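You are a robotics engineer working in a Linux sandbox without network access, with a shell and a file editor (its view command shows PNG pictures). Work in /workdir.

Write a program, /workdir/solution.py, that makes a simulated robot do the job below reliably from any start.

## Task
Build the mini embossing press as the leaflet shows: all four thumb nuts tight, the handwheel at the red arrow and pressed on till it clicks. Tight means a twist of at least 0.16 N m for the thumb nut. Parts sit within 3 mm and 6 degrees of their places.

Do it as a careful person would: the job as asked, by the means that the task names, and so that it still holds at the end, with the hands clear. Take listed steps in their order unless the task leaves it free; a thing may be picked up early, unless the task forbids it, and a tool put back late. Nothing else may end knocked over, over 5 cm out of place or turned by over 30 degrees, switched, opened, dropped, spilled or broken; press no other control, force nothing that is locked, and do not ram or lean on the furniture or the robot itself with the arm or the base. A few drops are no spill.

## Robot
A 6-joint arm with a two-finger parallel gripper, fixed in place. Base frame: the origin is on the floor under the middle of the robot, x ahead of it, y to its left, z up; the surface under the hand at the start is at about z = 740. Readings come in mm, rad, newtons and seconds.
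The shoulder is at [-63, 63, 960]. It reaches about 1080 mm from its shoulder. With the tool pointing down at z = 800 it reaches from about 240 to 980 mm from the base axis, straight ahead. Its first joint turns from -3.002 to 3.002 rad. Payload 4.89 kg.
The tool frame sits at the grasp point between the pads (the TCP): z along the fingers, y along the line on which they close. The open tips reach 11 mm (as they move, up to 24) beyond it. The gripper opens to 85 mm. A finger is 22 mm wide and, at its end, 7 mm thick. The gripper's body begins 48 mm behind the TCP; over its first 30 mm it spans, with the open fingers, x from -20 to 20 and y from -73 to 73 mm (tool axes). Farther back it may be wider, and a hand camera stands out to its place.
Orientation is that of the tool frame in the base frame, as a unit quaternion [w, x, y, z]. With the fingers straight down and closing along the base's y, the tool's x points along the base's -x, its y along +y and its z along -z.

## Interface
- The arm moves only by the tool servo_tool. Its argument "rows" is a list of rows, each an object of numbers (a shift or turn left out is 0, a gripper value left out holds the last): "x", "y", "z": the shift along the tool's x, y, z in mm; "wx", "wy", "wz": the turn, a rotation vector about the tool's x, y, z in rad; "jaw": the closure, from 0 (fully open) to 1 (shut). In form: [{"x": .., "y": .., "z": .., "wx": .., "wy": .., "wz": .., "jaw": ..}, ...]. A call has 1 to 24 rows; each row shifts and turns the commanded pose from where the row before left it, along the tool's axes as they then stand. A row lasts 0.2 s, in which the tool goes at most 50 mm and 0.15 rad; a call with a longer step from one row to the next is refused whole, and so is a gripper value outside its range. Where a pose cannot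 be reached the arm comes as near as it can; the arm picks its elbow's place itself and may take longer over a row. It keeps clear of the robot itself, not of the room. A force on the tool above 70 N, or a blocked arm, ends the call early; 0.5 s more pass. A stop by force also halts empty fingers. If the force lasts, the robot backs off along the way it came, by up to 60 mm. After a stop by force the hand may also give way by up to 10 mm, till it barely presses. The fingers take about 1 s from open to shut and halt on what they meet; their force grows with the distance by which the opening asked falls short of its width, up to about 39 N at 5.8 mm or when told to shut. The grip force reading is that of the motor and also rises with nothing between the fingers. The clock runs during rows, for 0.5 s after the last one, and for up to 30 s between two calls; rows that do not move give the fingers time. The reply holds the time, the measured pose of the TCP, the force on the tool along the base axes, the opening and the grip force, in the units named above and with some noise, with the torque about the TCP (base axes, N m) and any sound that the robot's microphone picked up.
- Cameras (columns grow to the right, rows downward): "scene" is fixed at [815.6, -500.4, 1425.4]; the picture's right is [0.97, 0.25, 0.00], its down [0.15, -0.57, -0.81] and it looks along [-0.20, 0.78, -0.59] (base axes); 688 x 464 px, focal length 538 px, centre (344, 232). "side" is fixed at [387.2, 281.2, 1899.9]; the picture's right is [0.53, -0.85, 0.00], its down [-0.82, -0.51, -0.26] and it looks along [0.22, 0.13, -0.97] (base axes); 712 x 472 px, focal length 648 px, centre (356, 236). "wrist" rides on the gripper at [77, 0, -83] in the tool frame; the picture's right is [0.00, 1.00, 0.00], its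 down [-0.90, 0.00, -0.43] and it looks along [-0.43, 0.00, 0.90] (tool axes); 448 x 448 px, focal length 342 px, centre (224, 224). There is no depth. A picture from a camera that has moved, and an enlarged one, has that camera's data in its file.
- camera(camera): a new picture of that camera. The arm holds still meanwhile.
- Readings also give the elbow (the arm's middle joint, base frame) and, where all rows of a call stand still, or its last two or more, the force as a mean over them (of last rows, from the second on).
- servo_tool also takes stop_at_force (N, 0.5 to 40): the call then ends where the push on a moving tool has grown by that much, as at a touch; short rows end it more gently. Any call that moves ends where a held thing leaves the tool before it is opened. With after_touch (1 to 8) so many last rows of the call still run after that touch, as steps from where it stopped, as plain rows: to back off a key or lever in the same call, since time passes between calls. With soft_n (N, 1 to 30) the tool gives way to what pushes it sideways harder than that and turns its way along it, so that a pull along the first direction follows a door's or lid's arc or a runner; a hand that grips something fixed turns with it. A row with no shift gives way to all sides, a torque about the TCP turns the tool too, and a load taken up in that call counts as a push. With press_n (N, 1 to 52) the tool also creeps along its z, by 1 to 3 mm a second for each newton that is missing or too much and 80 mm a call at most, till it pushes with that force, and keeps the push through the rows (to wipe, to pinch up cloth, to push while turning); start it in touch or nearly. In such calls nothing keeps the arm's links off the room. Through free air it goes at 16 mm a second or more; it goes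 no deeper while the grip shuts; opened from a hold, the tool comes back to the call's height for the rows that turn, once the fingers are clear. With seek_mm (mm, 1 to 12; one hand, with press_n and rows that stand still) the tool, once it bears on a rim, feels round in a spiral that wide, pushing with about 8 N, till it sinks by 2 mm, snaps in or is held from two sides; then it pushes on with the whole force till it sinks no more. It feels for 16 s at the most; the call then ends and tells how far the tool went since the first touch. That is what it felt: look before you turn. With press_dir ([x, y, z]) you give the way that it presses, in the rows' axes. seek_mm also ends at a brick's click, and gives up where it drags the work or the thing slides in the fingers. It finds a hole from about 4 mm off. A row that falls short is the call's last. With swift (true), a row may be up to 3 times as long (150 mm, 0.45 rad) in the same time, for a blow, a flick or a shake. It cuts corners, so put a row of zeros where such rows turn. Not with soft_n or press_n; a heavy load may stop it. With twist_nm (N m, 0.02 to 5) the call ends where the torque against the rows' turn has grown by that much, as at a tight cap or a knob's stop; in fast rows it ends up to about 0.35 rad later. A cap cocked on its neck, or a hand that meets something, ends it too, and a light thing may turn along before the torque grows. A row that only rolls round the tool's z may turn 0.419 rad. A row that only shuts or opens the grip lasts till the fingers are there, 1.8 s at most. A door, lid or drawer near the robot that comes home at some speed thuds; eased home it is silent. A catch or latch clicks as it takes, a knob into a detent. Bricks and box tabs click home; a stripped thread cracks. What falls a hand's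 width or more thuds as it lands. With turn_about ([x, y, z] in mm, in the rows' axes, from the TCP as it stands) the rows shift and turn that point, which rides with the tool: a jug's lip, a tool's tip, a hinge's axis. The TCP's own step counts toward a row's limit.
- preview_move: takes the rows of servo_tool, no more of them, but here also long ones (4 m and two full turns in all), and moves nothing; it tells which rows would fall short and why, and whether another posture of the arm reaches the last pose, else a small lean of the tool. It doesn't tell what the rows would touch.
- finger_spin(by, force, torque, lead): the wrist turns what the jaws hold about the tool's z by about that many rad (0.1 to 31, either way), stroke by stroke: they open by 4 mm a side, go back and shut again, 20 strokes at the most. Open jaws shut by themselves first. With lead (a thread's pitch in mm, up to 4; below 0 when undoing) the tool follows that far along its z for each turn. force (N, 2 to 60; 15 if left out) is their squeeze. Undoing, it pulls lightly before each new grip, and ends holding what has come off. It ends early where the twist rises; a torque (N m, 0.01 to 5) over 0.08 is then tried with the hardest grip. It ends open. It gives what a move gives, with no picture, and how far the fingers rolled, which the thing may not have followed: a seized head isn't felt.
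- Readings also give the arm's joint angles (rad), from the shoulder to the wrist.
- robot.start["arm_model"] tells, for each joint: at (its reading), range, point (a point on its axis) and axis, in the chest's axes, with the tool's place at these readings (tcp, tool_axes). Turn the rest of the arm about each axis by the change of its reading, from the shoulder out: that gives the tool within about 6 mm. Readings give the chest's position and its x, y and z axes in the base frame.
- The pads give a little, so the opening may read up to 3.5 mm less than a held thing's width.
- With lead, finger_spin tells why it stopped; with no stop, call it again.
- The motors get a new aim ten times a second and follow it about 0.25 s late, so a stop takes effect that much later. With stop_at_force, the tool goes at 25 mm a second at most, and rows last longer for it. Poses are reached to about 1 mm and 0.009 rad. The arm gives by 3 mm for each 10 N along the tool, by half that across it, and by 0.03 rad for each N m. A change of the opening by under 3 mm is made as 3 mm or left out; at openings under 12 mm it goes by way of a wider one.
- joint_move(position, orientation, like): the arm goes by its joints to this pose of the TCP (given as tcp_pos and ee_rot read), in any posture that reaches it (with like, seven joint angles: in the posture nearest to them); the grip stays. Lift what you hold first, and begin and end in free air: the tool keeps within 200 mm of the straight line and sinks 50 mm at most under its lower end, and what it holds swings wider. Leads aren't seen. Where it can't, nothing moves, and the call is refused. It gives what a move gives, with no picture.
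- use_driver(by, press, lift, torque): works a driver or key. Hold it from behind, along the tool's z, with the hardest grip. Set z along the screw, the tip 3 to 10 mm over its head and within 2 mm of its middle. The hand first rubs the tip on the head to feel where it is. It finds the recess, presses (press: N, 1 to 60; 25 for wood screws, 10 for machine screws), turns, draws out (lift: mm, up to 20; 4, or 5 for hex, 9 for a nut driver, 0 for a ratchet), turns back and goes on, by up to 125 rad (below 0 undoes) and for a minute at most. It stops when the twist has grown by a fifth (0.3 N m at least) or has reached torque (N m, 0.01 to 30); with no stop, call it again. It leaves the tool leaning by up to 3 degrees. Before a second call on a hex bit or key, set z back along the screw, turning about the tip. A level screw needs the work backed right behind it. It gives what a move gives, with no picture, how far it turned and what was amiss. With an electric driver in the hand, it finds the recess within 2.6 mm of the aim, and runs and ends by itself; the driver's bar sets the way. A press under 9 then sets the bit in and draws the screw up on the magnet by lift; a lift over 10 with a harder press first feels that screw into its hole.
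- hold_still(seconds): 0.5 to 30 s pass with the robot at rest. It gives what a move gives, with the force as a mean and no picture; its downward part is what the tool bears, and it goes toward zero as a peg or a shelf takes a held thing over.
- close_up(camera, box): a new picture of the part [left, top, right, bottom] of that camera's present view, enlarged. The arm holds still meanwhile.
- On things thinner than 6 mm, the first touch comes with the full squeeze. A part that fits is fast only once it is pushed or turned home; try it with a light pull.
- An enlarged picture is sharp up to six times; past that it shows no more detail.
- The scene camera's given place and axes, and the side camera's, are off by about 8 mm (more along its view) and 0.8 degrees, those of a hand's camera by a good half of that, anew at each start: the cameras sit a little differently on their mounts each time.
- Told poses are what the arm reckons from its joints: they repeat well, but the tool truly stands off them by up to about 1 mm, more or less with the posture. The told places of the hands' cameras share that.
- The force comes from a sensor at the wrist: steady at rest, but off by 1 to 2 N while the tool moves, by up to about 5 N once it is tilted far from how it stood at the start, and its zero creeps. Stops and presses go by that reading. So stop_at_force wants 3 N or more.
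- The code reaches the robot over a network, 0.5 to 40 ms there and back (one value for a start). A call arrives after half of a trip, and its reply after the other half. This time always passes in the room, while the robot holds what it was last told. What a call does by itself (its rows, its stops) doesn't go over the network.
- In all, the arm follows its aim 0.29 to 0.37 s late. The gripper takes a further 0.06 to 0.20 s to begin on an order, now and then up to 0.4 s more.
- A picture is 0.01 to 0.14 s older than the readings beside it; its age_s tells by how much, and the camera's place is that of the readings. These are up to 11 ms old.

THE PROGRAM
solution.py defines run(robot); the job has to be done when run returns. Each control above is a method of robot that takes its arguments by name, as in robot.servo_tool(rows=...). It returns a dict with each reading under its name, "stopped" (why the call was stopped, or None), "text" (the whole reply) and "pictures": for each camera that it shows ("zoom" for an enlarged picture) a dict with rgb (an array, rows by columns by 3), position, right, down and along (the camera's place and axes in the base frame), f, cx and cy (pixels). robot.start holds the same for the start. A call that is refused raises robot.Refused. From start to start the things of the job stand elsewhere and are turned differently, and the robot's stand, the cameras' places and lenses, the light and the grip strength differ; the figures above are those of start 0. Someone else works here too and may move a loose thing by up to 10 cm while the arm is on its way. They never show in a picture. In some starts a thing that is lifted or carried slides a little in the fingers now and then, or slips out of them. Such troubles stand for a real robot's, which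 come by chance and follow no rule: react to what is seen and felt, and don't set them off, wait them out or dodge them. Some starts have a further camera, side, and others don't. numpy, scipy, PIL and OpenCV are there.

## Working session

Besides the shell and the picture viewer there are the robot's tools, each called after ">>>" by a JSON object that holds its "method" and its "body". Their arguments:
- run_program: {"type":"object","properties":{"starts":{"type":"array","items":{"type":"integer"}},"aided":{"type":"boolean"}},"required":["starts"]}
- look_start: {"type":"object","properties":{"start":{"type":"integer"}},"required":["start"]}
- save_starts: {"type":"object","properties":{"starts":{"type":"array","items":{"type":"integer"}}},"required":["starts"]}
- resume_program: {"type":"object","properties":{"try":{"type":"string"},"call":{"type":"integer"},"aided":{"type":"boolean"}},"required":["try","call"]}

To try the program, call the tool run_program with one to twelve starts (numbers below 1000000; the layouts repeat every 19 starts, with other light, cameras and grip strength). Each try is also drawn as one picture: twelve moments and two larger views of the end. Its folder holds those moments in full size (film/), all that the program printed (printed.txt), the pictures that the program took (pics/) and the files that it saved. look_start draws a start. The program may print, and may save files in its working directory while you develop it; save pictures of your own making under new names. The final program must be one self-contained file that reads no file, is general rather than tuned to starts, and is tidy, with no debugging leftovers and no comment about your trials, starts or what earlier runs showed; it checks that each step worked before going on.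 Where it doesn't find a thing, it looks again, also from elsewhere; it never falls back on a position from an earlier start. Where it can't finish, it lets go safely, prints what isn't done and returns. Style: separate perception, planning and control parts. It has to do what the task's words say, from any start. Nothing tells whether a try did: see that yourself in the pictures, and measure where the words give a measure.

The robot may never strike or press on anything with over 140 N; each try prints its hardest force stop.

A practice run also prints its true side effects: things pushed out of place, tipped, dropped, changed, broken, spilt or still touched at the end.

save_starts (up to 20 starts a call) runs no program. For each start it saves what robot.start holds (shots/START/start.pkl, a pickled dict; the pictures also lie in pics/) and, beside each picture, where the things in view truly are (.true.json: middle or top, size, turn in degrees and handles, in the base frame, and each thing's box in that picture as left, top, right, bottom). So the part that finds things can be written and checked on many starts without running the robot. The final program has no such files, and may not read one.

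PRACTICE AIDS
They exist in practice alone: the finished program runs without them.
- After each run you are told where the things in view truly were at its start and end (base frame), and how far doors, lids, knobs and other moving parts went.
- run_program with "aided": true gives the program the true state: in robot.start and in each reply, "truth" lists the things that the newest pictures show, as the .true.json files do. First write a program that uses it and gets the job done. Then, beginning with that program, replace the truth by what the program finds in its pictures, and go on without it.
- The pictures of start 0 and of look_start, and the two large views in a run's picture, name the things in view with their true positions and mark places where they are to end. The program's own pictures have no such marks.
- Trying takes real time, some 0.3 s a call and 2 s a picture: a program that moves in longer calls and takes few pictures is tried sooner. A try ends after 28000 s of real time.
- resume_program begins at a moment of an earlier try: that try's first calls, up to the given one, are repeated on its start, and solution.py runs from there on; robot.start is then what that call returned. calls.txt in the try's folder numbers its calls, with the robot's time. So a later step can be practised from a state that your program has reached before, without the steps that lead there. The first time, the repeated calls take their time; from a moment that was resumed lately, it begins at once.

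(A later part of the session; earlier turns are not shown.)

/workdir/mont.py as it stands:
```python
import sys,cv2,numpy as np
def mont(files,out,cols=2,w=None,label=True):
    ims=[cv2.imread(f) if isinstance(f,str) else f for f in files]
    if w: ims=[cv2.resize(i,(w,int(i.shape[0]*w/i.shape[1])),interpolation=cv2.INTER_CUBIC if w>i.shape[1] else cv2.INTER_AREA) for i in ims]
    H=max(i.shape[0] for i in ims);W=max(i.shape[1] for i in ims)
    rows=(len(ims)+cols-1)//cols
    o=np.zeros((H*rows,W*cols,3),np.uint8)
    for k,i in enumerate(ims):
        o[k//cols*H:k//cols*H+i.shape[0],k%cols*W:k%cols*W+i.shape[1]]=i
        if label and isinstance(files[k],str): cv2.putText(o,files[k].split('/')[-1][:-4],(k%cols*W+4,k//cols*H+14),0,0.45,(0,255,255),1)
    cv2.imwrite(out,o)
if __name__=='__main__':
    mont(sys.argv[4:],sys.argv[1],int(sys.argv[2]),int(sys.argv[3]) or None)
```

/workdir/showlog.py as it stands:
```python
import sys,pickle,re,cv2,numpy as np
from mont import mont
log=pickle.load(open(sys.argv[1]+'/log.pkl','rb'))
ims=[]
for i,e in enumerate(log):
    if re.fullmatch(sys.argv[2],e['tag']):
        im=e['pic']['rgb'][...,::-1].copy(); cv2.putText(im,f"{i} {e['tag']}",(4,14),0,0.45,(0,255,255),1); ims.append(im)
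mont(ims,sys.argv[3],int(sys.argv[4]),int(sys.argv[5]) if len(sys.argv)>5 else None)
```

```bash
cd /workdir; d=$(ls -d runs/* | tail -1); cat $d/printed.txt | sed 's/stopped in row.*tool got F/STOP F/; s/\["stopped.*//' | cut -c1-190 | head -60; python3 showlog.py $d '.*(grab|lift|hover|down|after)' v/a.png 5 360
```

```text
jaw [174.2, 517.1, 1074.4] [0.0, 0.0, 1.0, 0.0] None F [0.0, 0.0, 0.0] [-0.01, 0.0, 0.0] w 75.2 0.2 t 1.1 ['mean force: [0.02, 0.01, 0.0]']
go [682.7  397.4  775.03] err [0.   0.   0.07] [-0.1  -0.02  0.31] None F [0.4, 0.2, -0.1] [-0.04, 0.06, 0.02] w 75.2 t 8.0 []
jaw [682.2, 397.4, 775.5] [0.057, -0.567, 0.821, 0.039] None F [0.4, 1.5, 0.0] [-0.23, -0.64, -0.39] w 63.2 38.1 t 10.2 ['mean force: [0.57, 0.7, 0.73]']
go [682.7 397.4 789.1] err [-0.1 -0.4 -3.1] [-0.06  0.1  -0.09] None F [-0.1, -0.1, -20.1] [-0.05, 0.07, 0.02] w 63.2 t 11.8 []
 [682.8, 397.3, 788.7] [0.056, -0.568, 0.82, 0.039] None F [0.2, 0.7, -20.7] [-0.06, 0.05, 0.02] w 63.2 38.4 t 12.8 ['mean force: [0.49, 0.57, -20.49]']
go [645.   335.   789.03] err [0.3  0.9  2.17] [0. 0. 0.] None F [0.8, 0.7, -20.7] [-0.11, 0.12, 0.03] w 63.2 t 14.5 []
go [645.   335.   789.03] err [0.6  0.9  2.07] [ 0.2  -0.02  0.  ] None F [0.2, 0.0, -21.0] [-0.03, 0.02, 0.0] w 63.2 t 21.0 []
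go [645.   335.   772.03] err [-0.1   0.7   3.67] [ 0.14  0.12 -0.01] None F [-0.8, 0.3, -15.7] [0.0, 0.54, 0.0] w 63.2 t 22.5 []
jaw [645.1, 335.5, 776.2] [0.063, 0.382, 0.922, -0.026] None F [0.4, -0.3, -0.1] [0.03, 0.07, 0.03] w 74.8 0.0 t 24.2 ['mean force: [0.07, -0.24, -3.8]']
go [644.9 335.7 925.7] err [-1.7 -0.8 -0.7] [ 0.14 -0.56 -0.01] None F [0.2, -0.2, 0.4] [0.04, 0.04, -0.02] w 74.8 t 25.7 []
go [627.45 352.55 989.19] err [-1.55 -0.45 -0.99] [-0.07 -0.47 -0.03] None F [0.1, -0.1, 0.0] [0.04, 0.03, 0.01] w 74.8 t 26.8 []
go [627.45 317.45 989.19] err [-1.25 -0.85 -1.19] [ 0.24 -0.27 -0.08] None F [0.3, 0.6, -0.2] [-0.09, 0.07, 0.0] w 74.8 t 29.9 []
fit base {} [645.36 337.16 740.  ] [-45.07  -0.     0.  ] rms [0.26, 0.3]
go [576.75 522.95 870.13] err [-1.15 -0.95 -0.83] [ 0.13 -0.32 -0.08] None F [0.1, 0.2, -0.2] [0.01, 0.01, 0.01] w 74.8 t 31.9 []
fit foot {} [570.1  517.11 765.  ] [-45.04   0.     0.  ] rms [0.3]
jaw [575.6, 522.5, 869.5] [0.003, -0.382, 0.924, 0.001] None F [0.3, 0.1, 0.1] [0.01, 0.04, 0.02] w 32.4 0.1 t 33.5 ['mean force: [0.23, 0.05, 0.14]']
go [570.1  517.11 793.45] err [-0.1   0.49  0.45] [-0.45  0.19 -0.04] None F [0.3, -0.2, -0.2] [0.05, 0.05, 0.0] w 32.4 t 40.0 []
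jaw [570.0, 517.6, 794.0] [-0.003, -0.382, 0.924, -0.003] None F [0.1, 0.0, 0.2] [-0.03, 0.0, 0.0] w 18.0 38.7 t 41.5 ['mean force: [0.15, -0.22, 0.09]']
go [570.  517.6 853.9] err [-0.4 -0.2 -0.6] [0. 0. 0.] None F [0.0, -0.3, -0.6] [0.04, 0.02, -0.01] w 18.0 t 42.5 []
 [569.8, 517.6, 853.7] [-0.003, -0.382, 0.924, -0.003] None F [0.0, -0.2, -1.0] [0.02, 0.02, -0.01] w 18.0 38.3 t 43.5 ['mean force: [0.11, -0.24, -0.94]']
fit foot {} [691.79 290.04 897.43] [-45.13  -1.68   1.03] rms [0.28]
  inhand change [ 0.38  0.15 -0.08] [ 1.59 -0.64 -0.04]
trim err [ 0.37  0.24 -0.65]
go [693.13 290.26 901.35] err [ 0.37  0.14 -0.05] [-0.02  0.43  0.03] None F [0.1, 0.1, -0.4] [0.02, 0.02, 0.03] w 18.0 t 52.9 []
go [693.13 290.26 796.35] err [ 0.07 -0.06  5.25] [ 0.15 -0.06 -0.  ] STOP F [0.2, 0.4, 1.2] [0.01, -0.03, 0.03] w 18.0 t 57.8 
   above goal 2.2513026805587515
jaw [692.3, 290.0, 802.1] [-0.013, -0.382, 0.924, 0.013] None F [0.2, 0.3, 0.3] [-0.04, 0.03, 0.03] w 28.4 0.0 t 59.1 ['mean force: [0.17, 0.32, 0.38]']
go [693.2 290.2 931.6] err [-1.1 -0.3  0.8] [0. 0. 0.] None F [-0.2, 0.2, -0.1] [-0.04, -0.03, -0.03] w 28.4 t 61.2 []
go [492.75 449.75 870.13] err [-0.85 -0.55  0.27] [-0.41  0.08 -0.08] None F [0.1, 0.4, 0.3] [-0.05, 0.02, 0.0] w 28.4 t 63.1 []
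fit foot {} [486.24 443.79 765.  ] [-63.42   0.     0.  ] rms [0.39]
jaw [491.9, 449.2, 870.3] [-0.002, -0.382, 0.924, -0.003] None F [0.1, 0.2, 0.3] [-0.04, 0.01, 0.0] w 32.4 0.0 t 64.8 ['mean force: [0.26, 0.14, 0.38]']
go [486.24 443.79 793.45] err [-0.14  0.11 -0.05] [ 0.25 -0.06  0.02] None F [0.4, -0.1, 0.3] [0.03, 0.06, 0.02] w 32.4 t 71.6 []
jaw [486.5, 444.1, 793.8] [-0.003, -0.23, 0.973, -0.001] None F [-0.1, 0.1, 0.5] [-0.03, 0.05, -0.01] w 18.0 38.6 t 73.1 ['mean force: [-0.06, -0.3, 0.61]']
go [486.1 443.9 853.4] err [0.3 0.1 0. ] [-0.44  0.37  0.  ] None F [0.0, 0.2, -0.9] [-0.06, 0.02, -0.01] w 18.0 t 74.2 []
 [486.4, 444.1, 853.5] [-0.002, -0.23, 0.973, 0.0] None F [-0.2, 0.3, -0.9] [-0.07, 0.0, 0.0] w 18.0 38.3 t 75.2 ['mean force: [-0.07, 0.24, -0.97]']
fit foot {} [598.99 384.86 897.83] [-44.96  -1.53   0.79] rms [0.27]
  inhand change [-0.72  0.3  -0.38] [ 1.45 -0.59  0.03]
trim err [ 0.14 -0.06  0.94]
go [599.16 382.86 901.06] err [-0.66 -0.16  0.94] [0.12 0.1  0.22] None F [0.2, 0.2, 0.0] [-0.03, 0.06, 0.03] w 18.0 t 84.5 []
go [599.16 382.86 796.06] err [0.54 0.24 5.74] [-0.11 -0.04  0.  ] STOP F [0.4, 0.1, 0.6] [0.0, 0.01, 0.0] w 18.0 t 89.5 
   above goal 2.7408305336629155
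jaw [599.7, 383.1, 801.8] [-0.01, -0.384, 0.923, 0.01] None F [0.2, 0.1, 0.4] [-0.02, 0.03, -0.01] w 28.4 0.0 t 90.6 ['mean force: [0.3, 0.02, 0.24]']
go [599.7 383.1 931.8] err [-0.6 -0.4 -0.3] [0. 0. 0.] None F [0.4, -0.2, 0.2] [0.04, 0.07, -0.01] w 28.4 t 92.7 []
jaw [599.1, 382.7, 931.5] [-0.01, -0.384, 0.923, 0.01] None F [0.5, -0.2, 0.2] [0.03, 0.08, 0.0] w 44.4 0.1 t 93.8 ['mean force: [0.44, -0.01, 0.27]']
go [740.85  46.84 778.7 ] err [0.05 0.06 0.1 ] [ 0.13 -0.3  -0.07] None F [0.2, 0.2, -0.2] [-0.04, 0.04, 0.02] w 44.4 t 100.5 []
jaw [740.8, 46.8, 778.8] [0.001, 0.354, 0.935, 0.001] None F [0.1, 0.3, 0.1] [-0.1, 0.06, 0.02] w 29.6 38.6 t 102.0 ['mean force: [0.14, 0.2, 0.0]']
go [740.9  46.9 838.8] err [-0.2  0.1 -1.1] [0. 0. 0.] None F [-0.2, 0.5, -2.9] [-0.05, 0.0, 0.01] w 29.6 t 103.0 []
 [740.8, 47.0, 837.8] [0.002, 0.354, 0.935, 0.002] None F [-0.1, 0.6, -3.1] [-0.06, 0.01, 0.01] w 29.6 39.0 t 104.0 ['mean force: [-0.07, 0.46, -3.12]']
fit long {} [645.61 337.8  828.47] [-44.93  -0.26  -0.78] rms [0.4]
  inhand change [ 0.08  0.86 -0.57] [ 0.76 -0.44 -0.07]
trim err [-0.15 -0.27  0.08]
go [644.75 336.27 818.12] err [ 0.65  1.13 -0.02] [-0.24  0.22  0.22] None F [0.4, 0.3, -2.8] [-0.02, 0.06, 0.02] w 29.6 t 113.7 []
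go [644.75 336.27 800.12] err [0.15 0.03 5.18] [-0.18 -0.42 -0.11] STOP F [0.7, 0.1, -1.8] [-0.03, 0.07, -0.02] w 29.6 t 115.3 
   above goal 2.1795262843745604
jaw [645.0, 336.2, 805.4] [0.0, 0.383, 0.924, 0.009] None F [-0.1, 0.1, 0.1] [0.0, -0.01, 0.01] w 40.0 0.0 t 116.4 ['mean force: [0.13, 0.18, -0.39]']
go [644.9 336.3 935.3] err [-0.2 -1.   0.1] [0.51 0.04 0.  ] None F [0.2, 0.3, 0.1] [-0.03, 0.01, -0.03] w 40.0 t 118.5 []
jaw [644.7, 335.3, 935.4] [0.0, 0.383, 0.924, 0.009] None F [0.4, 0.3, -0.1] [-0.03, 0.05, -0.01] w 66.0 0.0 t 119.8 ['mean force: [0.4, 0.32, -0.15]']
go [833.2  290.6  809.56] err [0.5  0.4  0.34] [ 0.02 -0.23  0.11] None F [-0.1, 0.1, 0.2] [-0.02, -0.01, 0.03] w 66.0 t 126.2 []
jaw [833.7, 290.8, 810.3] [0.002, -0.085, 0.996, 0.0] None F [0.2, 0.0, 2.9] [0.0, 0.06, 0.03] w 52.0 38.7 t 128.1 ['mean force: [0.01, -0.06, 1.77]']
go [833.7 291.  869.9] err [-0.6 -0.4 -0.7] [0. 0. 0.] None F [0.1, 0.1, -0.5] [0.0, 0.04, -0.02] w 52.0 t 129.2 []
```

View /workdir/v/a.png

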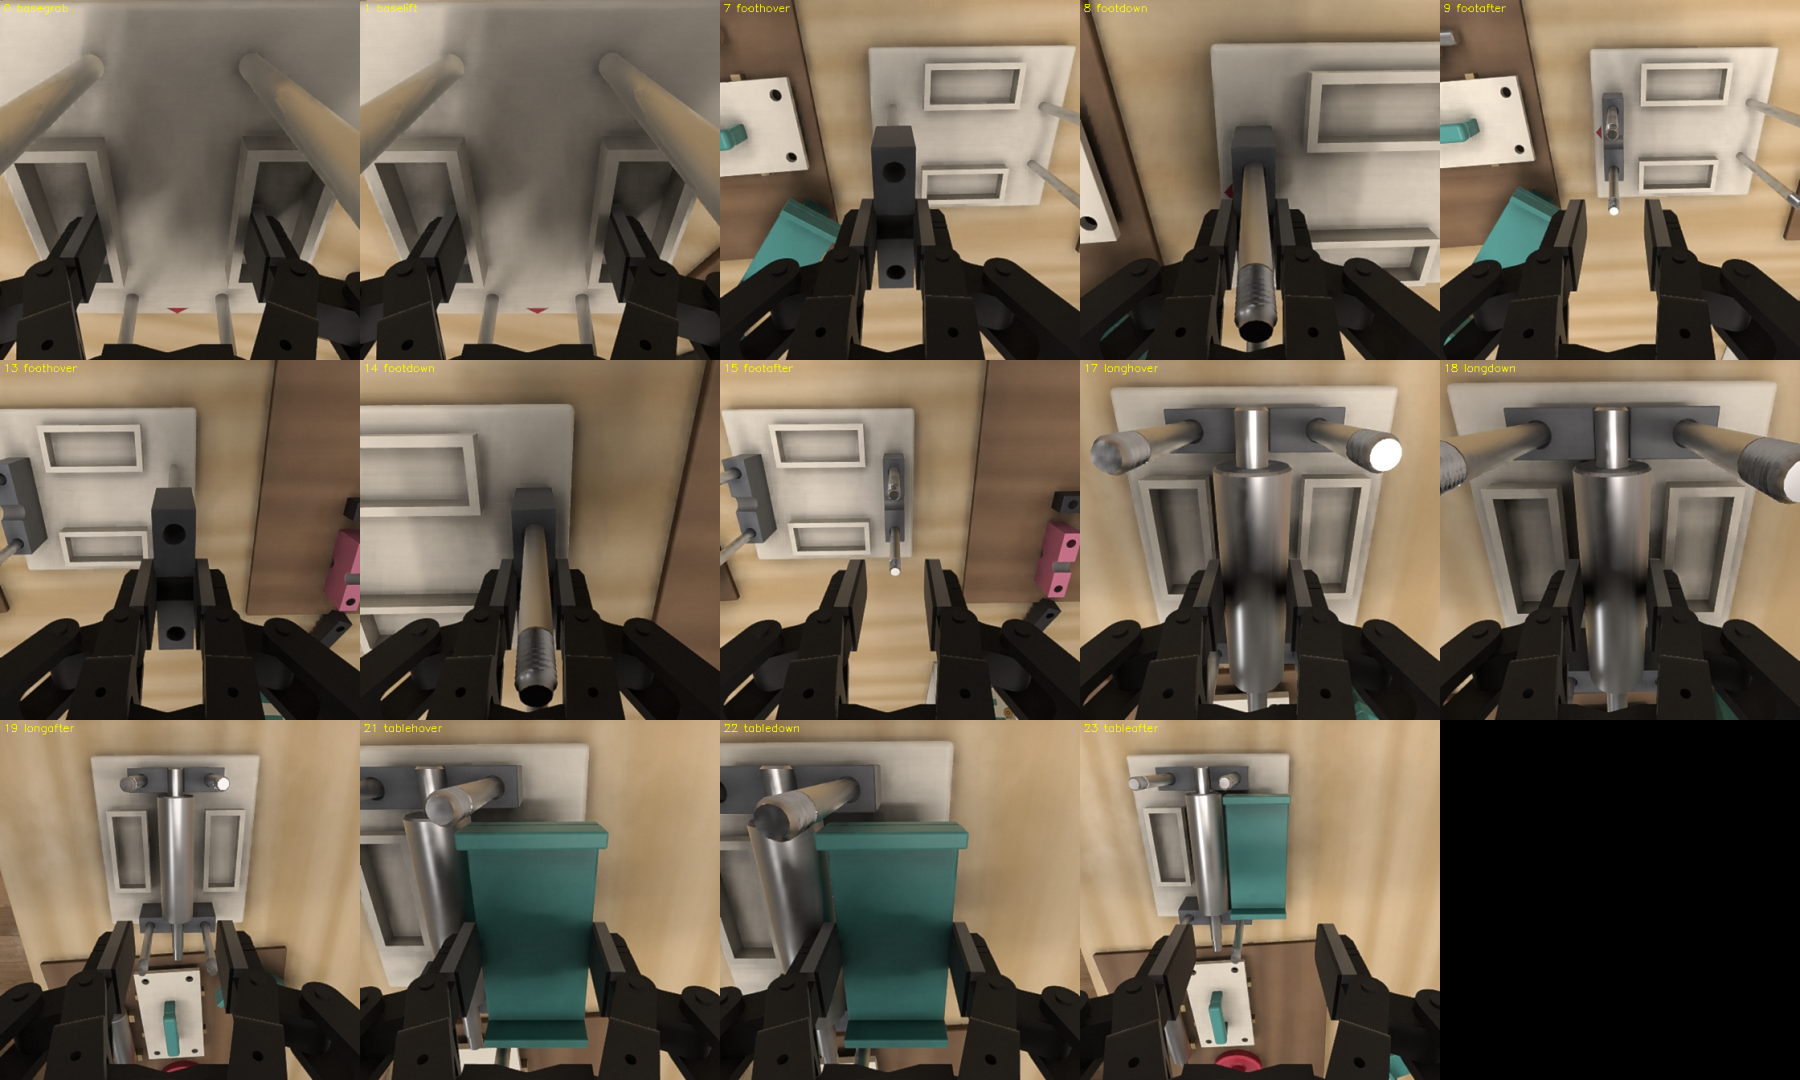

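```bash
cd /workdir; ls; cat xlib.py; cat meas.py
```

```text
B.npy
__pycache__
handgrid.py
he0.npy
m1.py
meas.py
mont.py
pics
runs
shots
showlog.py
solution.py
start0
v
xl2.py
xlib.py
import numpy as np, cv2, os, sys, time, pickle
from scipy.spatial.transform import Rotation as Rot
np.set_printoptions(precision=2,suppress=True,linewidth=160)
def pose(r):
    w,x,y,z=r['ee_rot']; return np.array(r['tcp_pos'],float), Rot.from_quat([x,y,z,w]).as_matrix()
def down(yaw,tilt=0,roll=0):
    R=np.array([[-1,0,0],[0,1,0],[0,0,-1.]])
    return Rot.from_euler('z',yaw,degrees=True).as_matrix()@R@Rot.from_euler('y',tilt,degrees=True).as_matrix()@Rot.from_euler('x',roll,degrees=True).as_matrix()
def rows(p0,R0,p1,R1,v=45,w=0.14,jaw=None):
    rv=Rot.from_matrix(R0.T@R1).as_rotvec()
    n=int(max(1,np.ceil(np.linalg.norm(p1-p0)/v),np.ceil(np.linalg.norm(rv)/w)))
    out=[];R=R0
    for i in range(n):
        d=R.T@(p1-p0)/n
        out.append(dict(x=d[0],y=d[1],z=d[2],wx=rv[0]/n,wy=rv[1]/n,wz=rv[2]/n))
        if jaw is not None: out[-1]['jaw']=jaw
        R=R@Rot.from_rotvec(rv/n).as_matrix()
    return out
def proj(p,X):
    d=np.asarray(X,float)-p['position']; z=d@p['along']
    return np.stack([p['cx']+p['f']*(d@p['right'])/z,p['cy']+p['f']*(d@p['down'])/z],-1)
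class X:
    def __init__(s,robot):
        s.rb=robot; s.r=robot.start; s.log=[]; s.p,s.R=pose(s.r)
    def go(s,p,R=None,jaw=None,v=45,w=0.14,quiet=False,**kw):
        p=np.array(p,float); R=s.R if R is None else R
        rs=rows(s.p,s.R,p,R,v,w,jaw)
        while rs:
            s.r=s.rb.servo_tool(rows=rs[:24],**kw); rs=rs[24:]
            if s.r['stopped']: break
        p1,R1=pose(s.r)
        if not quiet: print('go',p,'err',p1-p,Rot.from_matrix(R1@R.T).as_rotvec()*57.3,s.r['stopped'],'F',s.r['wrist_force'],s.r['wrist_torque'],'w',s.r['width'],'t',s.r['clock'], s.extra())
        s.p,s.R=(p,R) if not s.r['stopped'] and np.linalg.norm(p1-p)<3 and not kw else (p1,R1)
        return s.r
    def extra(s):
        known=('clock','tcp_pos','ee_rot','wrist_','width','gripper_force','joint angles','elbow','joints allow','chest','truth')
        return [l for l in s.r['text'].split('\n') if not l.startswith(known)]
    def show(s,r,tag=''):
        s.r=r; print(tag,r['tcp_pos'],r['ee_rot'],r['stopped'],'F',r['wrist_force'],r['wrist_torque'],'w',r['width'],r['gripper_force'],'t',r['clock'],s.extra())
    def sync(s): s.p,s.R=pose(s.r)
    def jaw(s,w):
        s.show(s.rb.servo_tool(rows=[{'jaw':float(np.clip(1-w/85.2,0,1))}]),'jaw')
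    def pic(s,box=None,cam='wrist',tag=''):
        r=s.rb.close_up(camera=cam,box=[int(b) for b in box]) if box is not None else s.rb.camera(camera=cam)
        p=list(r['pictures'].values())[0]
        s.log.append(dict(tag=tag,cam=cam,pic=p,r={k:v for k,v in s.r.items() if k!='pictures'},truth=r.get('truth')))
        return p
    def lookpose(s,tg,yaw,tilt,dist,roll=0):
        R=down(yaw,tilt,roll)
        along=R@np.array([-0.43,0,0.9]); along/=np.linalg.norm(along)
        up=R@np.array([0.9,0,0.43])
        d=along+0.1*up; d/=np.linalg.norm(d)
        return np.array(tg)-d*dist-R@np.array([77,0,-83.]),R
    def look(s,tg,yaw,tilt,dist,half=None,roll=0,tag=''):
        s.go(*s.lookpose(tg,yaw,tilt,dist,roll))
        p=s.pic(tag=tag)
        if half:
            c=proj(p,tg); h=half*342/dist
            p=s.pic([c[0]-h,c[1]-h,c[0]+h,c[1]+h],tag=tag+'z')
        return p
    def save(s): pickle.dump(s.log,open('log.pkl','wb'))
import numpy as np, cv2, pickle
from scipy.spatial.transform import Rotation as Rot
np.set_printoptions(precision=2,suppress=True,linewidth=160)
def T_(R=np.eye(3),p=(0,0,0)):
    T=np.eye(4);T[:3,:3]=R;T[:3,3]=p;return T
def ex(v): return T_(Rot.from_rotvec(v[3:]).as_matrix(),v[:3])
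def Rz(a): return Rot.from_euler('z',a,degrees=True).as_matrix()
def ap(T,P): return P@T[:3,:3].T+T[:3,3]
E=np.eye(3)
class M:
    def __init__(s): s.P=[];s.T=[];s.N=[];s.sol=[];s.limb=[]
    def line(s,a,b,n=10,N=(0,0,0)):
        a=np.array(a,float);b=np.array(b,float)
        for t in (np.arange(n)+1)/(n+1): s.P.append(a+t*(b-a));s.T.append((b-a)/np.linalg.norm(b-a));s.N.append(N)
    def loop(s,pts,n=10,N=(0,0,0)):
        for i in range(len(pts)): s.line(pts[i],pts[(i+1)%len(pts)],n,N)
    def circ(s,c,ax,r,n=20,a0=0,a1=2*np.pi,N=(0,0,0)):
        u,v=E[(ax+1)%3],E[(ax+2)%3]
        for t in a0+(a1-a0)*(np.arange(n)+.5)/n:
            s.P.append(np.array(c)+r*(u*np.cos(t)+v*np.sin(t)));s.T.append(-u*np.sin(t)+v*np.cos(t));s.N.append(N)
    def rect(s,x0,x1,y0,y1,z,n=10): s.loop([(x0,y0,z),(x1,y0,z),(x1,y1,z),(x0,y1,z)],n)
    def box(s,x0,x1,y0,y1,z0,z1,n=10,top=True,bot=True,vert=True):
        s.sol.append(('b',np.array([x0,y0,z0]),np.array([x1,y1,z1])))
        if top:s.rect(x0,x1,y0,y1,z1,n)
        if bot:s.rect(x0,x1,y0,y1,z0,n)
        if vert:
            for x in (x0,x1):
                for y in (y0,y1): s.line((x,y,z0),(x,y,z1),max(2,n//3))
    def cyl(s,c,ax,r,a,b,n=10):
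        s.sol.append(('c',np.array(c,float),ax,r,a,b)); 
        if n: s.limb.append((np.array(c,float),ax,r,a,b,n))
    def pts(s,eye):
        P=list(s.P);T=list(s.T);N=list(s.N)
        for c,ax,r,a,b,n in s.limb:
            d=eye-c;d[ax]=0;L=np.linalg.norm(d);u=d/L;v=np.cross(E[ax],u);k=min(r/L,.99)
            for sg in (-1,1):
                for t in (np.arange(n)+1)/(n+1):
                    P.append(c+r*(u*k+sg*v*np.sqrt(1-k*k))+E[ax]*(a+t*(b-a)));T.append(E[ax]);N.append((0,0,0))
        return np.array(P),np.array(T),np.array(N,float)
    def vis(s,P,N,eye,m=0.25):
        D=eye-P;D/=np.linalg.norm(D,axis=1)[:,None]
        ok=(np.sum(N*D,1)>0.2)|(np.abs(N).sum(1)==0)
        D=np.where(np.abs(D)<1e-9,1e-9,D)
        for so in s.sol:
            if so[0]=='b':
                t0=(so[1]+m-P)/D;t1=(so[2]-m-P)/D
                a=np.minimum(t0,t1).max(1);b=np.maximum(t0,t1).min(1)
            else:
                _,c,ax,r,z0,z1=so;Q=P-c
                t0=(z0+m-Q[:,ax])/D[:,ax];t1=(z1-m-Q[:,ax])/D[:,ax]
                k=[i for i in range(3) if i!=ax];A=(D[:,k]**2).sum(1);B=(D[:,k]*Q[:,k]).sum(1);C=(Q[:,k]**2).sum(1)-(r-m)**2
                di=B*B-A*C;sq=np.sqrt(np.maximum(di,0))
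                a=np.maximum(np.minimum(t0,t1),(-B-sq)/A);b=np.minimum(np.maximum(t0,t1),(-B+sq)/A)
            ok&=~((b>a)&(b>0))
        return ok
def camT(p): return T_(np.stack([p['right'],p['down'],p['along']],1),p['position'])
def prj(p,X): return X[:,:2]/X[:,2:]*p['f']+[p['cx']-.5,p['cy']-.5]
def search(img,uv,n,L,sig):
    s=np.arange(-L-1,L+2,1.0);t=np.stack([-n[:,1],n[:,0]],1)
    pr=0
    for o in (-1.5,0,1.5):
        g=(uv[:,None]+n[:,None]*s[None,:,None]+o*t[:,None]).astype(np.float32)
        pr=pr+cv2.remap(img,g[...,0],g[...,1],cv2.INTER_LINEAR,borderMode=cv2.BORDER_REPLICATE)/3
    g=np.linalg.norm(pr[:,2:]-pr[:,:-2],axis=2)/(pr.mean((1,2))[:,None]+25)
    pk=(g[:,1:-1]>=g[:,2:])&(g[:,1:-1]>g[:,:-2])
    sc=np.where(pk,np.minimum(g[:,1:-1],0.5)*np.exp(-s[2:-2]**2/2/sig**2),0)
    i=sc.argmax(1)+1;r=np.arange(len(uv))
    a,b,c=g[r,i-1],g[r,i],g[r,i+1]
    off=s[i+1]+np.clip(0.5*(a-c)/np.minimum(a-2*b+c,-1e-6),-.5,.5)
    return off,np.where(sc.max(1)>0,np.clip((b-0.04)/0.12,0,1),0)
def fit(items,he,free_he,sched=(14,10,8,6,5,4,3,3,3),perview=0.0):
    """items: dict(build,par,free,T,pics,dof)"""
    for it in items: it.setdefault('pv',[np.zeros(6) for _ in it['pics']])
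    for L in sched:
        idx=6;J=[];r=[];W=[]
        for it in items:
            it['i0']=idx; idx+=6+len(it['free'])+6*len(it['pics'])
        H=np.zeros((idx,idx));g=np.zeros(idx)
        for it in items:
            m=it['build'](**it['par']); ms=[it['build'](**{**it['par'],k:it['par'][k]+0.01}) for k in it['free']]
            it['res']=[]
            for vi,p in enumerate(it['pics']):
                img=p.setdefault('img',cv2.GaussianBlur(p['rgb'].astype(np.float32),(0,0),0.7))
                def rel(h,T,pv): return np.linalg.inv(camT(p)@ex(h)@ex(pv))@T
                pv=it['pv'][vi]
                A=rel(he,it['T'],pv);eye=np.linalg.inv(A)[:3,3]
                P,Tn,N=m.pts(eye);uv=prj(p,ap(A,P));d=prj(p,ap(A,P+0.1*Tn))-uv
                ok=m.vis(P,N,eye)&(uv.min(1)>4)&(uv[:,0]<img.shape[1]-5)&(uv[:,1]<img.shape[0]-5)
                n=np.stack([-d[:,1],d[:,0]],1);n/=np.linalg.norm(n,axis=1)[:,None]+1e-12
                off,w=search(img,uv,n,L,L/2);w=w*ok/(1+(off/(L/4))**2)**2
                Jv=np.zeros((len(P),idx));f=lambda A,P:((prj(p,ap(A,P))-uv)*n).sum(1)
                for k in range(6):
                    e=np.eye(6)[k]*(1e-2 if k<3 else 1e-4)
                    Jv[:,k]=f(rel(he+e,it['T'],pv),P)/e[k]
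                    Jv[:,it['i0']+k]=f(rel(he,it['T']@ex(e),pv),P)/e[k]
                    Jv[:,it['i0']+6+len(ms)+6*vi+k]=Jv[:,k]
                for k,mm in enumerate(ms): Jv[:,it['i0']+6+k]=f(A,mm.pts(eye)[0])/0.01
                H+=Jv.T@(Jv*w[:,None]);g+=Jv.T@(w*off)
                it['res'].append((uv[ok],off[ok],w[ok],n[ok]))
                j=it['i0']+6+len(ms)+6*vi+np.arange(6); pw=1/(np.array([1,1,1,.002,.002,.002])*max(perview,1e-4))**2
                H[j,j]+=pw;g[j]-=pw*pv
            j=it['i0']+np.arange(6);H[j,j]+=np.where(it.get('dof',np.ones(6)),[.01,.01,.01,10,10,10],1e14)
            j=it['i0']+6+np.arange(len(ms));H[j,j]+=1 if L<9 else 1e4
        j=np.arange(6);H[j,j]+=np.array([.05,.05,.05,1e4,1e4,1e4]) if free_he else 1e14
        x=np.linalg.solve(H,g);he=he+x[:6]
        for it in items:
            i=it['i0'];it['T']=it['T']@ex(x[i:i+6])
            for k,nm in enumerate(it['free']): it['par'][nm]+=x[i+6+k]
            for vi in range(len(it['pics'])): it['pv'][vi]=it['pv'][vi]+x[i+6+len(it['free'])+6*vi:][:6]
    return he
def draw(it,sc=2):
    out=[]
    for p,(uv,off,w,n) in zip(it['pics'],it['res']):
        im=cv2.resize(p['rgb'][...,::-1],None,fx=sc,fy=sc,interpolation=cv2.INTER_CUBIC)
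        for a,b in zip(uv,w): cv2.circle(im,tuple(np.round(((a+.5)*sc-.5)*16).astype(int)),18,(0,255,0) if b>.4 else (0,0,255),-1,cv2.LINE_AA,4)
        out.append(im)
    return out
def rep(it):
    print({k:round(float(v),2) for k,v in it['par'].items()},it['T'][:3,3],Rot.from_matrix(it['T'][:3,:3]).as_euler('ZYX',degrees=True),'rms',[round(float(np.sqrt((w*o*o).sum()/w.sum())),2) for _,o,w,_ in it['res']])
def base(a=85,b=75,h=12,px=64,py=26,pr=4,ph=121,tr=3,sx=40,sy0=28,sy1=62,sw=4,sh=22,ax0=75,ax1=83,aw=5):
    m=M();m.box(-a,a,-b,b,0,h,20,bot=False,vert=False)
    for s in (-1,1):
        y0,y1=sorted((s*sy0,s*sy1))
        m.rect(-sx,sx,y0,y1,sh,12);m.rect(-sx+sw,sx-sw,y0+sw,y1-sw,sh,12)
        for t in (-1,1):
            m.cyl((t*px,s*py,0),2,pr,h,ph-3,20);m.circ((t*px,s*py,ph),2,tr,12)
    m.loop([(ax0,-aw,h),(ax1,0,h),(ax0,aw,h)],4)
    return m
def block(w=9,l=38,h=17,hy=26,hr=4.75,nr=6.5,top=1,bot=0):
    m=M();m.box(-w,w,-l,l,-h,h,12,top=False,bot=False)
    for s,nt in ((1,top),(-1,bot)):
        for t in (-1,1):
            m.line((-w,t*l,s*h),(w,t*l,s*h),6); m.circ((0,t*hy,s*h),2,hr,20,N=(0,0,s))
            if nt:
                m.line((-w,t*nr,s*h),(w,t*nr,s*h),6,N=(0,0,s)); m.circ((t*w,0,s*h),0,nr,10,0,-s*np.pi,N=(t,0,0))
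            for u in (-1,1): m.line((t*w,u*l,s*h),(t*w,u*nr*nt,s*h),10)
    return m
def nut(r=13.5,h=7.5,hr=4.2):
    m=M();m.cyl((0,0,0),2,r*.97,-h,h,0)
    for s in (-1,1):
        m.loop([(r*np.cos(a),r*np.sin(a),s*h) for a in np.arange(12)*np.pi/6],4);m.circ((0,0,s*h),2,hr,N=(0,0,s))
    return m
def roller(r=15,a=53,jr=6,e0=76,e1=92,tr=5,e2=106,ch=1,long=1):
    m=M();m.cyl((0,0,0),0,r,-a,a,20);m.cyl((0,0,0),0,jr,-e0,-a,8);m.cyl((0,0,0),0,jr,a,e1,8)
    for s in (-1,1): m.circ((s*a,0,0),0,r-ch,24)
    m.circ((-e0,0,0),0,jr-ch,16)
    if long: m.cyl((0,0,0),0,tr,e1,e2,6);m.circ((e2,0,0),0,tr-ch,16);m.circ((e1,0,0),0,jr,16)
    else: m.circ((e1,0,0),0,jr-ch,16)
    return m
def table(a=54,b=26,z0=41,z1=47,z2=61,fw=6,fa=35,fb=12):
    m=M();m.box(-a,a,-b,b,z0,z1,14,top=False,vert=False);m.box(-fa,fa,-fb,fb,0,z0,14,top=False)
    m.rect(-a+fw,a-fw,-b,b,z1,14)
    for s in (-1,1): m.box(*sorted((s*a,s*(a-fw))),-b,b,z1,z2,10,bot=False)
    return m
def plate(a=78,b=40,h=6,px=64,py=26,hr=5,ha=33,hb=7,z0=27,z1=37):
    m=M();m.box(-a,a,-b,b,0,h,20,vert=False);m.box(-ha,ha,-hb,hb,z0,z1,12,vert=False)
    for s in (-1,1):
        for t in (-1,1): m.circ((t*px,s*py,h),2,hr)
    return m
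def wheel(R=41,h=13,ri=34,ro=40,hr=13,hh=30,ht=11.5,px=34,pr=6,ph=40,pt=4,d=6):
    m=M();m.cyl((0,0,0),2,R,0,d,0);m.circ((0,0,h-1.5),2,R,50);m.circ((0,0,h),2,ri,50);m.circ((0,0,h),2,ro-1,50);m.circ((0,0,1),2,R,50)
    m.cyl((0,0,0),2,hr,d,hh-1.5,8);m.circ((0,0,hh),2,ht,30);m.circ((0,0,d),2,hr,30);m.cyl((px,0,0),2,pr,h,ph-2,8);m.circ((px,0,ph),2,pt,16)
    return m
import inspect
def item(build,T,pics,free=None,dof=None,**kw):
    par={k:v.default for k,v in inspect.signature(build).parameters.items()};par.update(kw)
    d=dict(build=build,par=par,free=[k for k in par if k not in ('top','bot','long')] if free is None else free,T=T,pics=pics)
    if dof is not None: d['dof']=np.array(dof)
    return d
```

```bash
cd /workdir; cat xl2.py; cat solution.py; cat mont.py showlog.py; ls runs
```

```text
from xlib import *
from meas import *
import functools
he=np.load('/workdir/he0.npy')
def mk(f,**kw):
    return lambda: f(**kw)
BASE=mk(base,h=14,px=66,py=27,pr=3.9,sx=40,sy0=27,sy1=63,sw=4.8,sh=28,ax0=77.2,ax1=83.2,aw=6)
FOOT=mk(block,hy=27);PINK=mk(block,hy=27,bot=1);CAP=mk(block,hy=27,h=9,top=0,bot=1)
LONG=mk(roller,a=54);SHORT=mk(roller,a=54,e1=76,long=0);TABLE=mk(table,z1=47.5,fw=5.5,fb=13);PLATE=mk(plate,px=66,py=27,hr=4.7,h=5.7,hb=7.5,z1=35.7)
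NUT=mk(nut,h=6)
def tip(w): return 10.5+np.sqrt(57.15**2-(w/2-4.9)**2)-43.05
def yawof(T): return np.degrees(np.arctan2(T[1,0],T[0,0]))
FL=np.diag([-1.,1,-1])
class Y(X):
    def T(s):
        p=s.pic(tag='t'); return s.toolT(p),p
    def toolT(s,p):
        C=np.stack([p['right'],p['down'],p['along']],1)
        a=np.arcsin(.4315);Mo=np.array([[0,1,0],[-np.cos(a),0,-np.sin(a)],[-np.sin(a),0,np.cos(a)]]).T
        return T_(C@Mo.T,s.r['tcp_pos'])
    def fitp(s,b,T,pics,dof=None,sched=(14,10,8,6,5,4,3,3),tag=''):
        it=item(b,T,pics,[],dof);fit([it],he,False,sched);print('fit',tag,end=' ');rep(it)
        cv2.imwrite(f'fit{len(s.log):03d}_{tag}.png',draw(it,1)[0]);return it['T']
    def trim(s,p,R,d=(0,0,-1.)):
        d=np.array(d);s.go(p-d*3.6,R,quiet=True,v=20)
        for k in (2.4,1.2,0):
            s.p=np.array(s.r['tcp_pos']);s.go(p-d*k,quiet=True)
        print('trim err',np.array(s.r['tcp_pos'])-p)
    def fly(s,p,R,z=930):
        if s.p[2]<z:s.go([s.p[0],s.p[1],z],quiet=True)
        s.go([p[0],p[1],max(z,p[2])],R,quiet=True);s.go(p,quiet=True)
        for i in range(2):
            s.sync()
            if np.linalg.norm(s.p-p)>.9: s.go(p,R,quiet=True)
    def grab(s,Tt,w,gap=14):
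        s.jaw(min(85,w+gap));s.fly(Tt[:3,3]-40*Tt[:3,2],Tt[:3,:3]);s.go(Tt[:3,3],Tt[:3,:3],stop_at_force=8);s.jaw(0)
    def held(s,b,G,tag):
        Tt,p=s.T();T=s.fitp(b,Tt@G,[p],sched=(10,8,6,5,4,3,3),tag=tag);G2=np.linalg.inv(Tt)@T
        D=G2@np.linalg.inv(G);print('  inhand change',G2[:3,3]-G[:3,3],Rot.from_matrix(D[:3,:3]).as_rotvec()*57.3);return G2
    def put(s,b,G,goal,h,w,tag,gap=10):
        Tt=goal@np.linalg.inv(G);s.fly(Tt[:3,3]+[0,0,h+20],Tt[:3,:3]);G=s.held(b,G,tag)
        Tt=goal@np.linalg.inv(G);s.trim(Tt[:3,3]+[0,0,h+1.5],Tt[:3,:3]);s.pic(tag=tag+'hover')
        s.go(Tt[:3,3]+[0,0,h-5],v=2,stop_at_force=8)
        if not s.r['stopped']: s.go(Tt[:3,3]+[0,0,-3],v=20,stop_at_force=8)
        print('   above goal',s.p[2]-Tt[2,3]);s.pic(tag=tag+'down')
        s.jaw(w+gap);s.go(s.p+[0,0,130],v=20);s.pic(tag=tag+'after')
def tool(T,p,yaw=0,tilt=0): return T@T_(down(yaw,tilt),p)
inv=np.linalg.inv
def show_truth(r,name):
    for t in r.get('truth') or []:
        if name in t['name']: print('   truth',t['name'],t['centre'],t['yaw'],t['tilt'],t['foot_top_z'])
import sys; sys.path.insert(0,'/workdir')
from xl2 import *
def run(robot):
    x=Y(robot)
    B=T_(Rz(69.2),(682.7,397.4,740))
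    Tt=tool(B,(0,0,17+tip(63)),0,-8)
    x.grab(Tt,63,12);x.pic(tag='basegrab');x.go(x.p+[0,0,14],v=4);x.show(robot.hold_still(seconds=.5));x.pic(tag='baselift')
    G=inv(Tt)@B
    B=T_(Rz(-45),(645,335,740));Tn=B@inv(G)
    x.go(Tn[:3,3]+[0,0,14],v=15);x.go(x.p,Tn[:3,:3],w=.08);x.go(Tn[:3,3]-[0,0,3],v=5,stop_at_force=25);x.jaw(75);x.go(x.p+[0,0,150])
    pics=[x.look(B[:3,3]+[0,0,50],a,0,300) for a in (-45,45)]
    B=x.fitp(BASE,B,pics,[1,1,0,0,0,1],(20,14,10,8,6,5,4,3,3),'base');np.save('/workdir/B.npy',B)
    for T,sx in ((T_(Rz(-45.05),(570.3,516.5,765)),1),(T_(Rz(-64),(486.3,443.3,765)),-1)):
        T=x.fitp(FOOT,T,[x.look(T[:3,3],45,0,200,50)],[1,1,0,0,0,1],tag='foot')
        Tt=tool(T,(0,0,17-13+tip(18)),90);x.grab(Tt,18);x.go(x.p+[0,0,60]);x.show(robot.hold_still(seconds=.5))
        x.put(FOOT,inv(Tt)@T,B@T_(p=(66*sx,0,31)),107,18,'foot')
    T=T_(Rz(-41.4),(740.85,46.84,763));Tt=tool(T,(0,0,tip(30)-8),0);x.grab(Tt,30);x.go(x.p+[0,0,60]);x.show(robot.hold_still(seconds=.5))
    x.put(LONG,inv(Tt)@T,B@T_(p=(0,0,48)),20,30,'long')
    T=T_(Rz(-170.35+180),(833.2,290.6,748));Tt=tool(T,(0,0,41+tip(52)),0);x.grab(Tt,52);x.go(x.p+[0,0,60]);x.show(robot.hold_still(seconds=.5))
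    x.put(TABLE,inv(Tt)@T,B@T_(p=(0,45,14)),14,52,'table',6)
    x.save()
import sys,cv2,numpy as np
def mont(files,out,cols=2,w=None,label=True):
    ims=[cv2.imread(f) if isinstance(f,str) else f for f in files]
    if w: ims=[cv2.resize(i,(w,int(i.shape[0]*w/i.shape[1])),interpolation=cv2.INTER_CUBIC if w>i.shape[1] else cv2.INTER_AREA) for i in ims]
    H=max(i.shape[0] for i in ims);W=max(i.shape[1] for i in ims)
    rows=(len(ims)+cols-1)//cols
    o=np.zeros((H*rows,W*cols,3),np.uint8)
    for k,i in enumerate(ims):
        o[k//cols*H:k//cols*H+i.shape[0],k%cols*W:k%cols*W+i.shape[1]]=i
        if label and isinstance(files[k],str): cv2.putText(o,files[k].split('/')[-1][:-4],(k%cols*W+4,k//cols*H+14),0,0.45,(0,255,255),1)
    cv2.imwrite(out,o)
if __name__=='__main__':
    mont(sys.argv[4:],sys.argv[1],int(sys.argv[2]),int(sys.argv[3]) or None)
import sys,pickle,re,cv2,numpy as np
from mont import mont
log=pickle.load(open(sys.argv[1]+'/log.pkl','rb'))
ims=[]
for i,e in enumerate(log):
    if re.fullmatch(sys.argv[2],e['tag']):
        im=e['pic']['rgb'][...,::-1].copy(); cv2.putText(im,f"{i} {e['tag']}",(4,14),0,0.45,(0,255,255),1); ims.append(im)
mont(ims,sys.argv[3],int(sys.argv[4]),int(sys.argv[5]) if len(sys.argv)>5 else None)
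002_start0
003_start0
004_start0
005_start0
006_start0
007_start0
```

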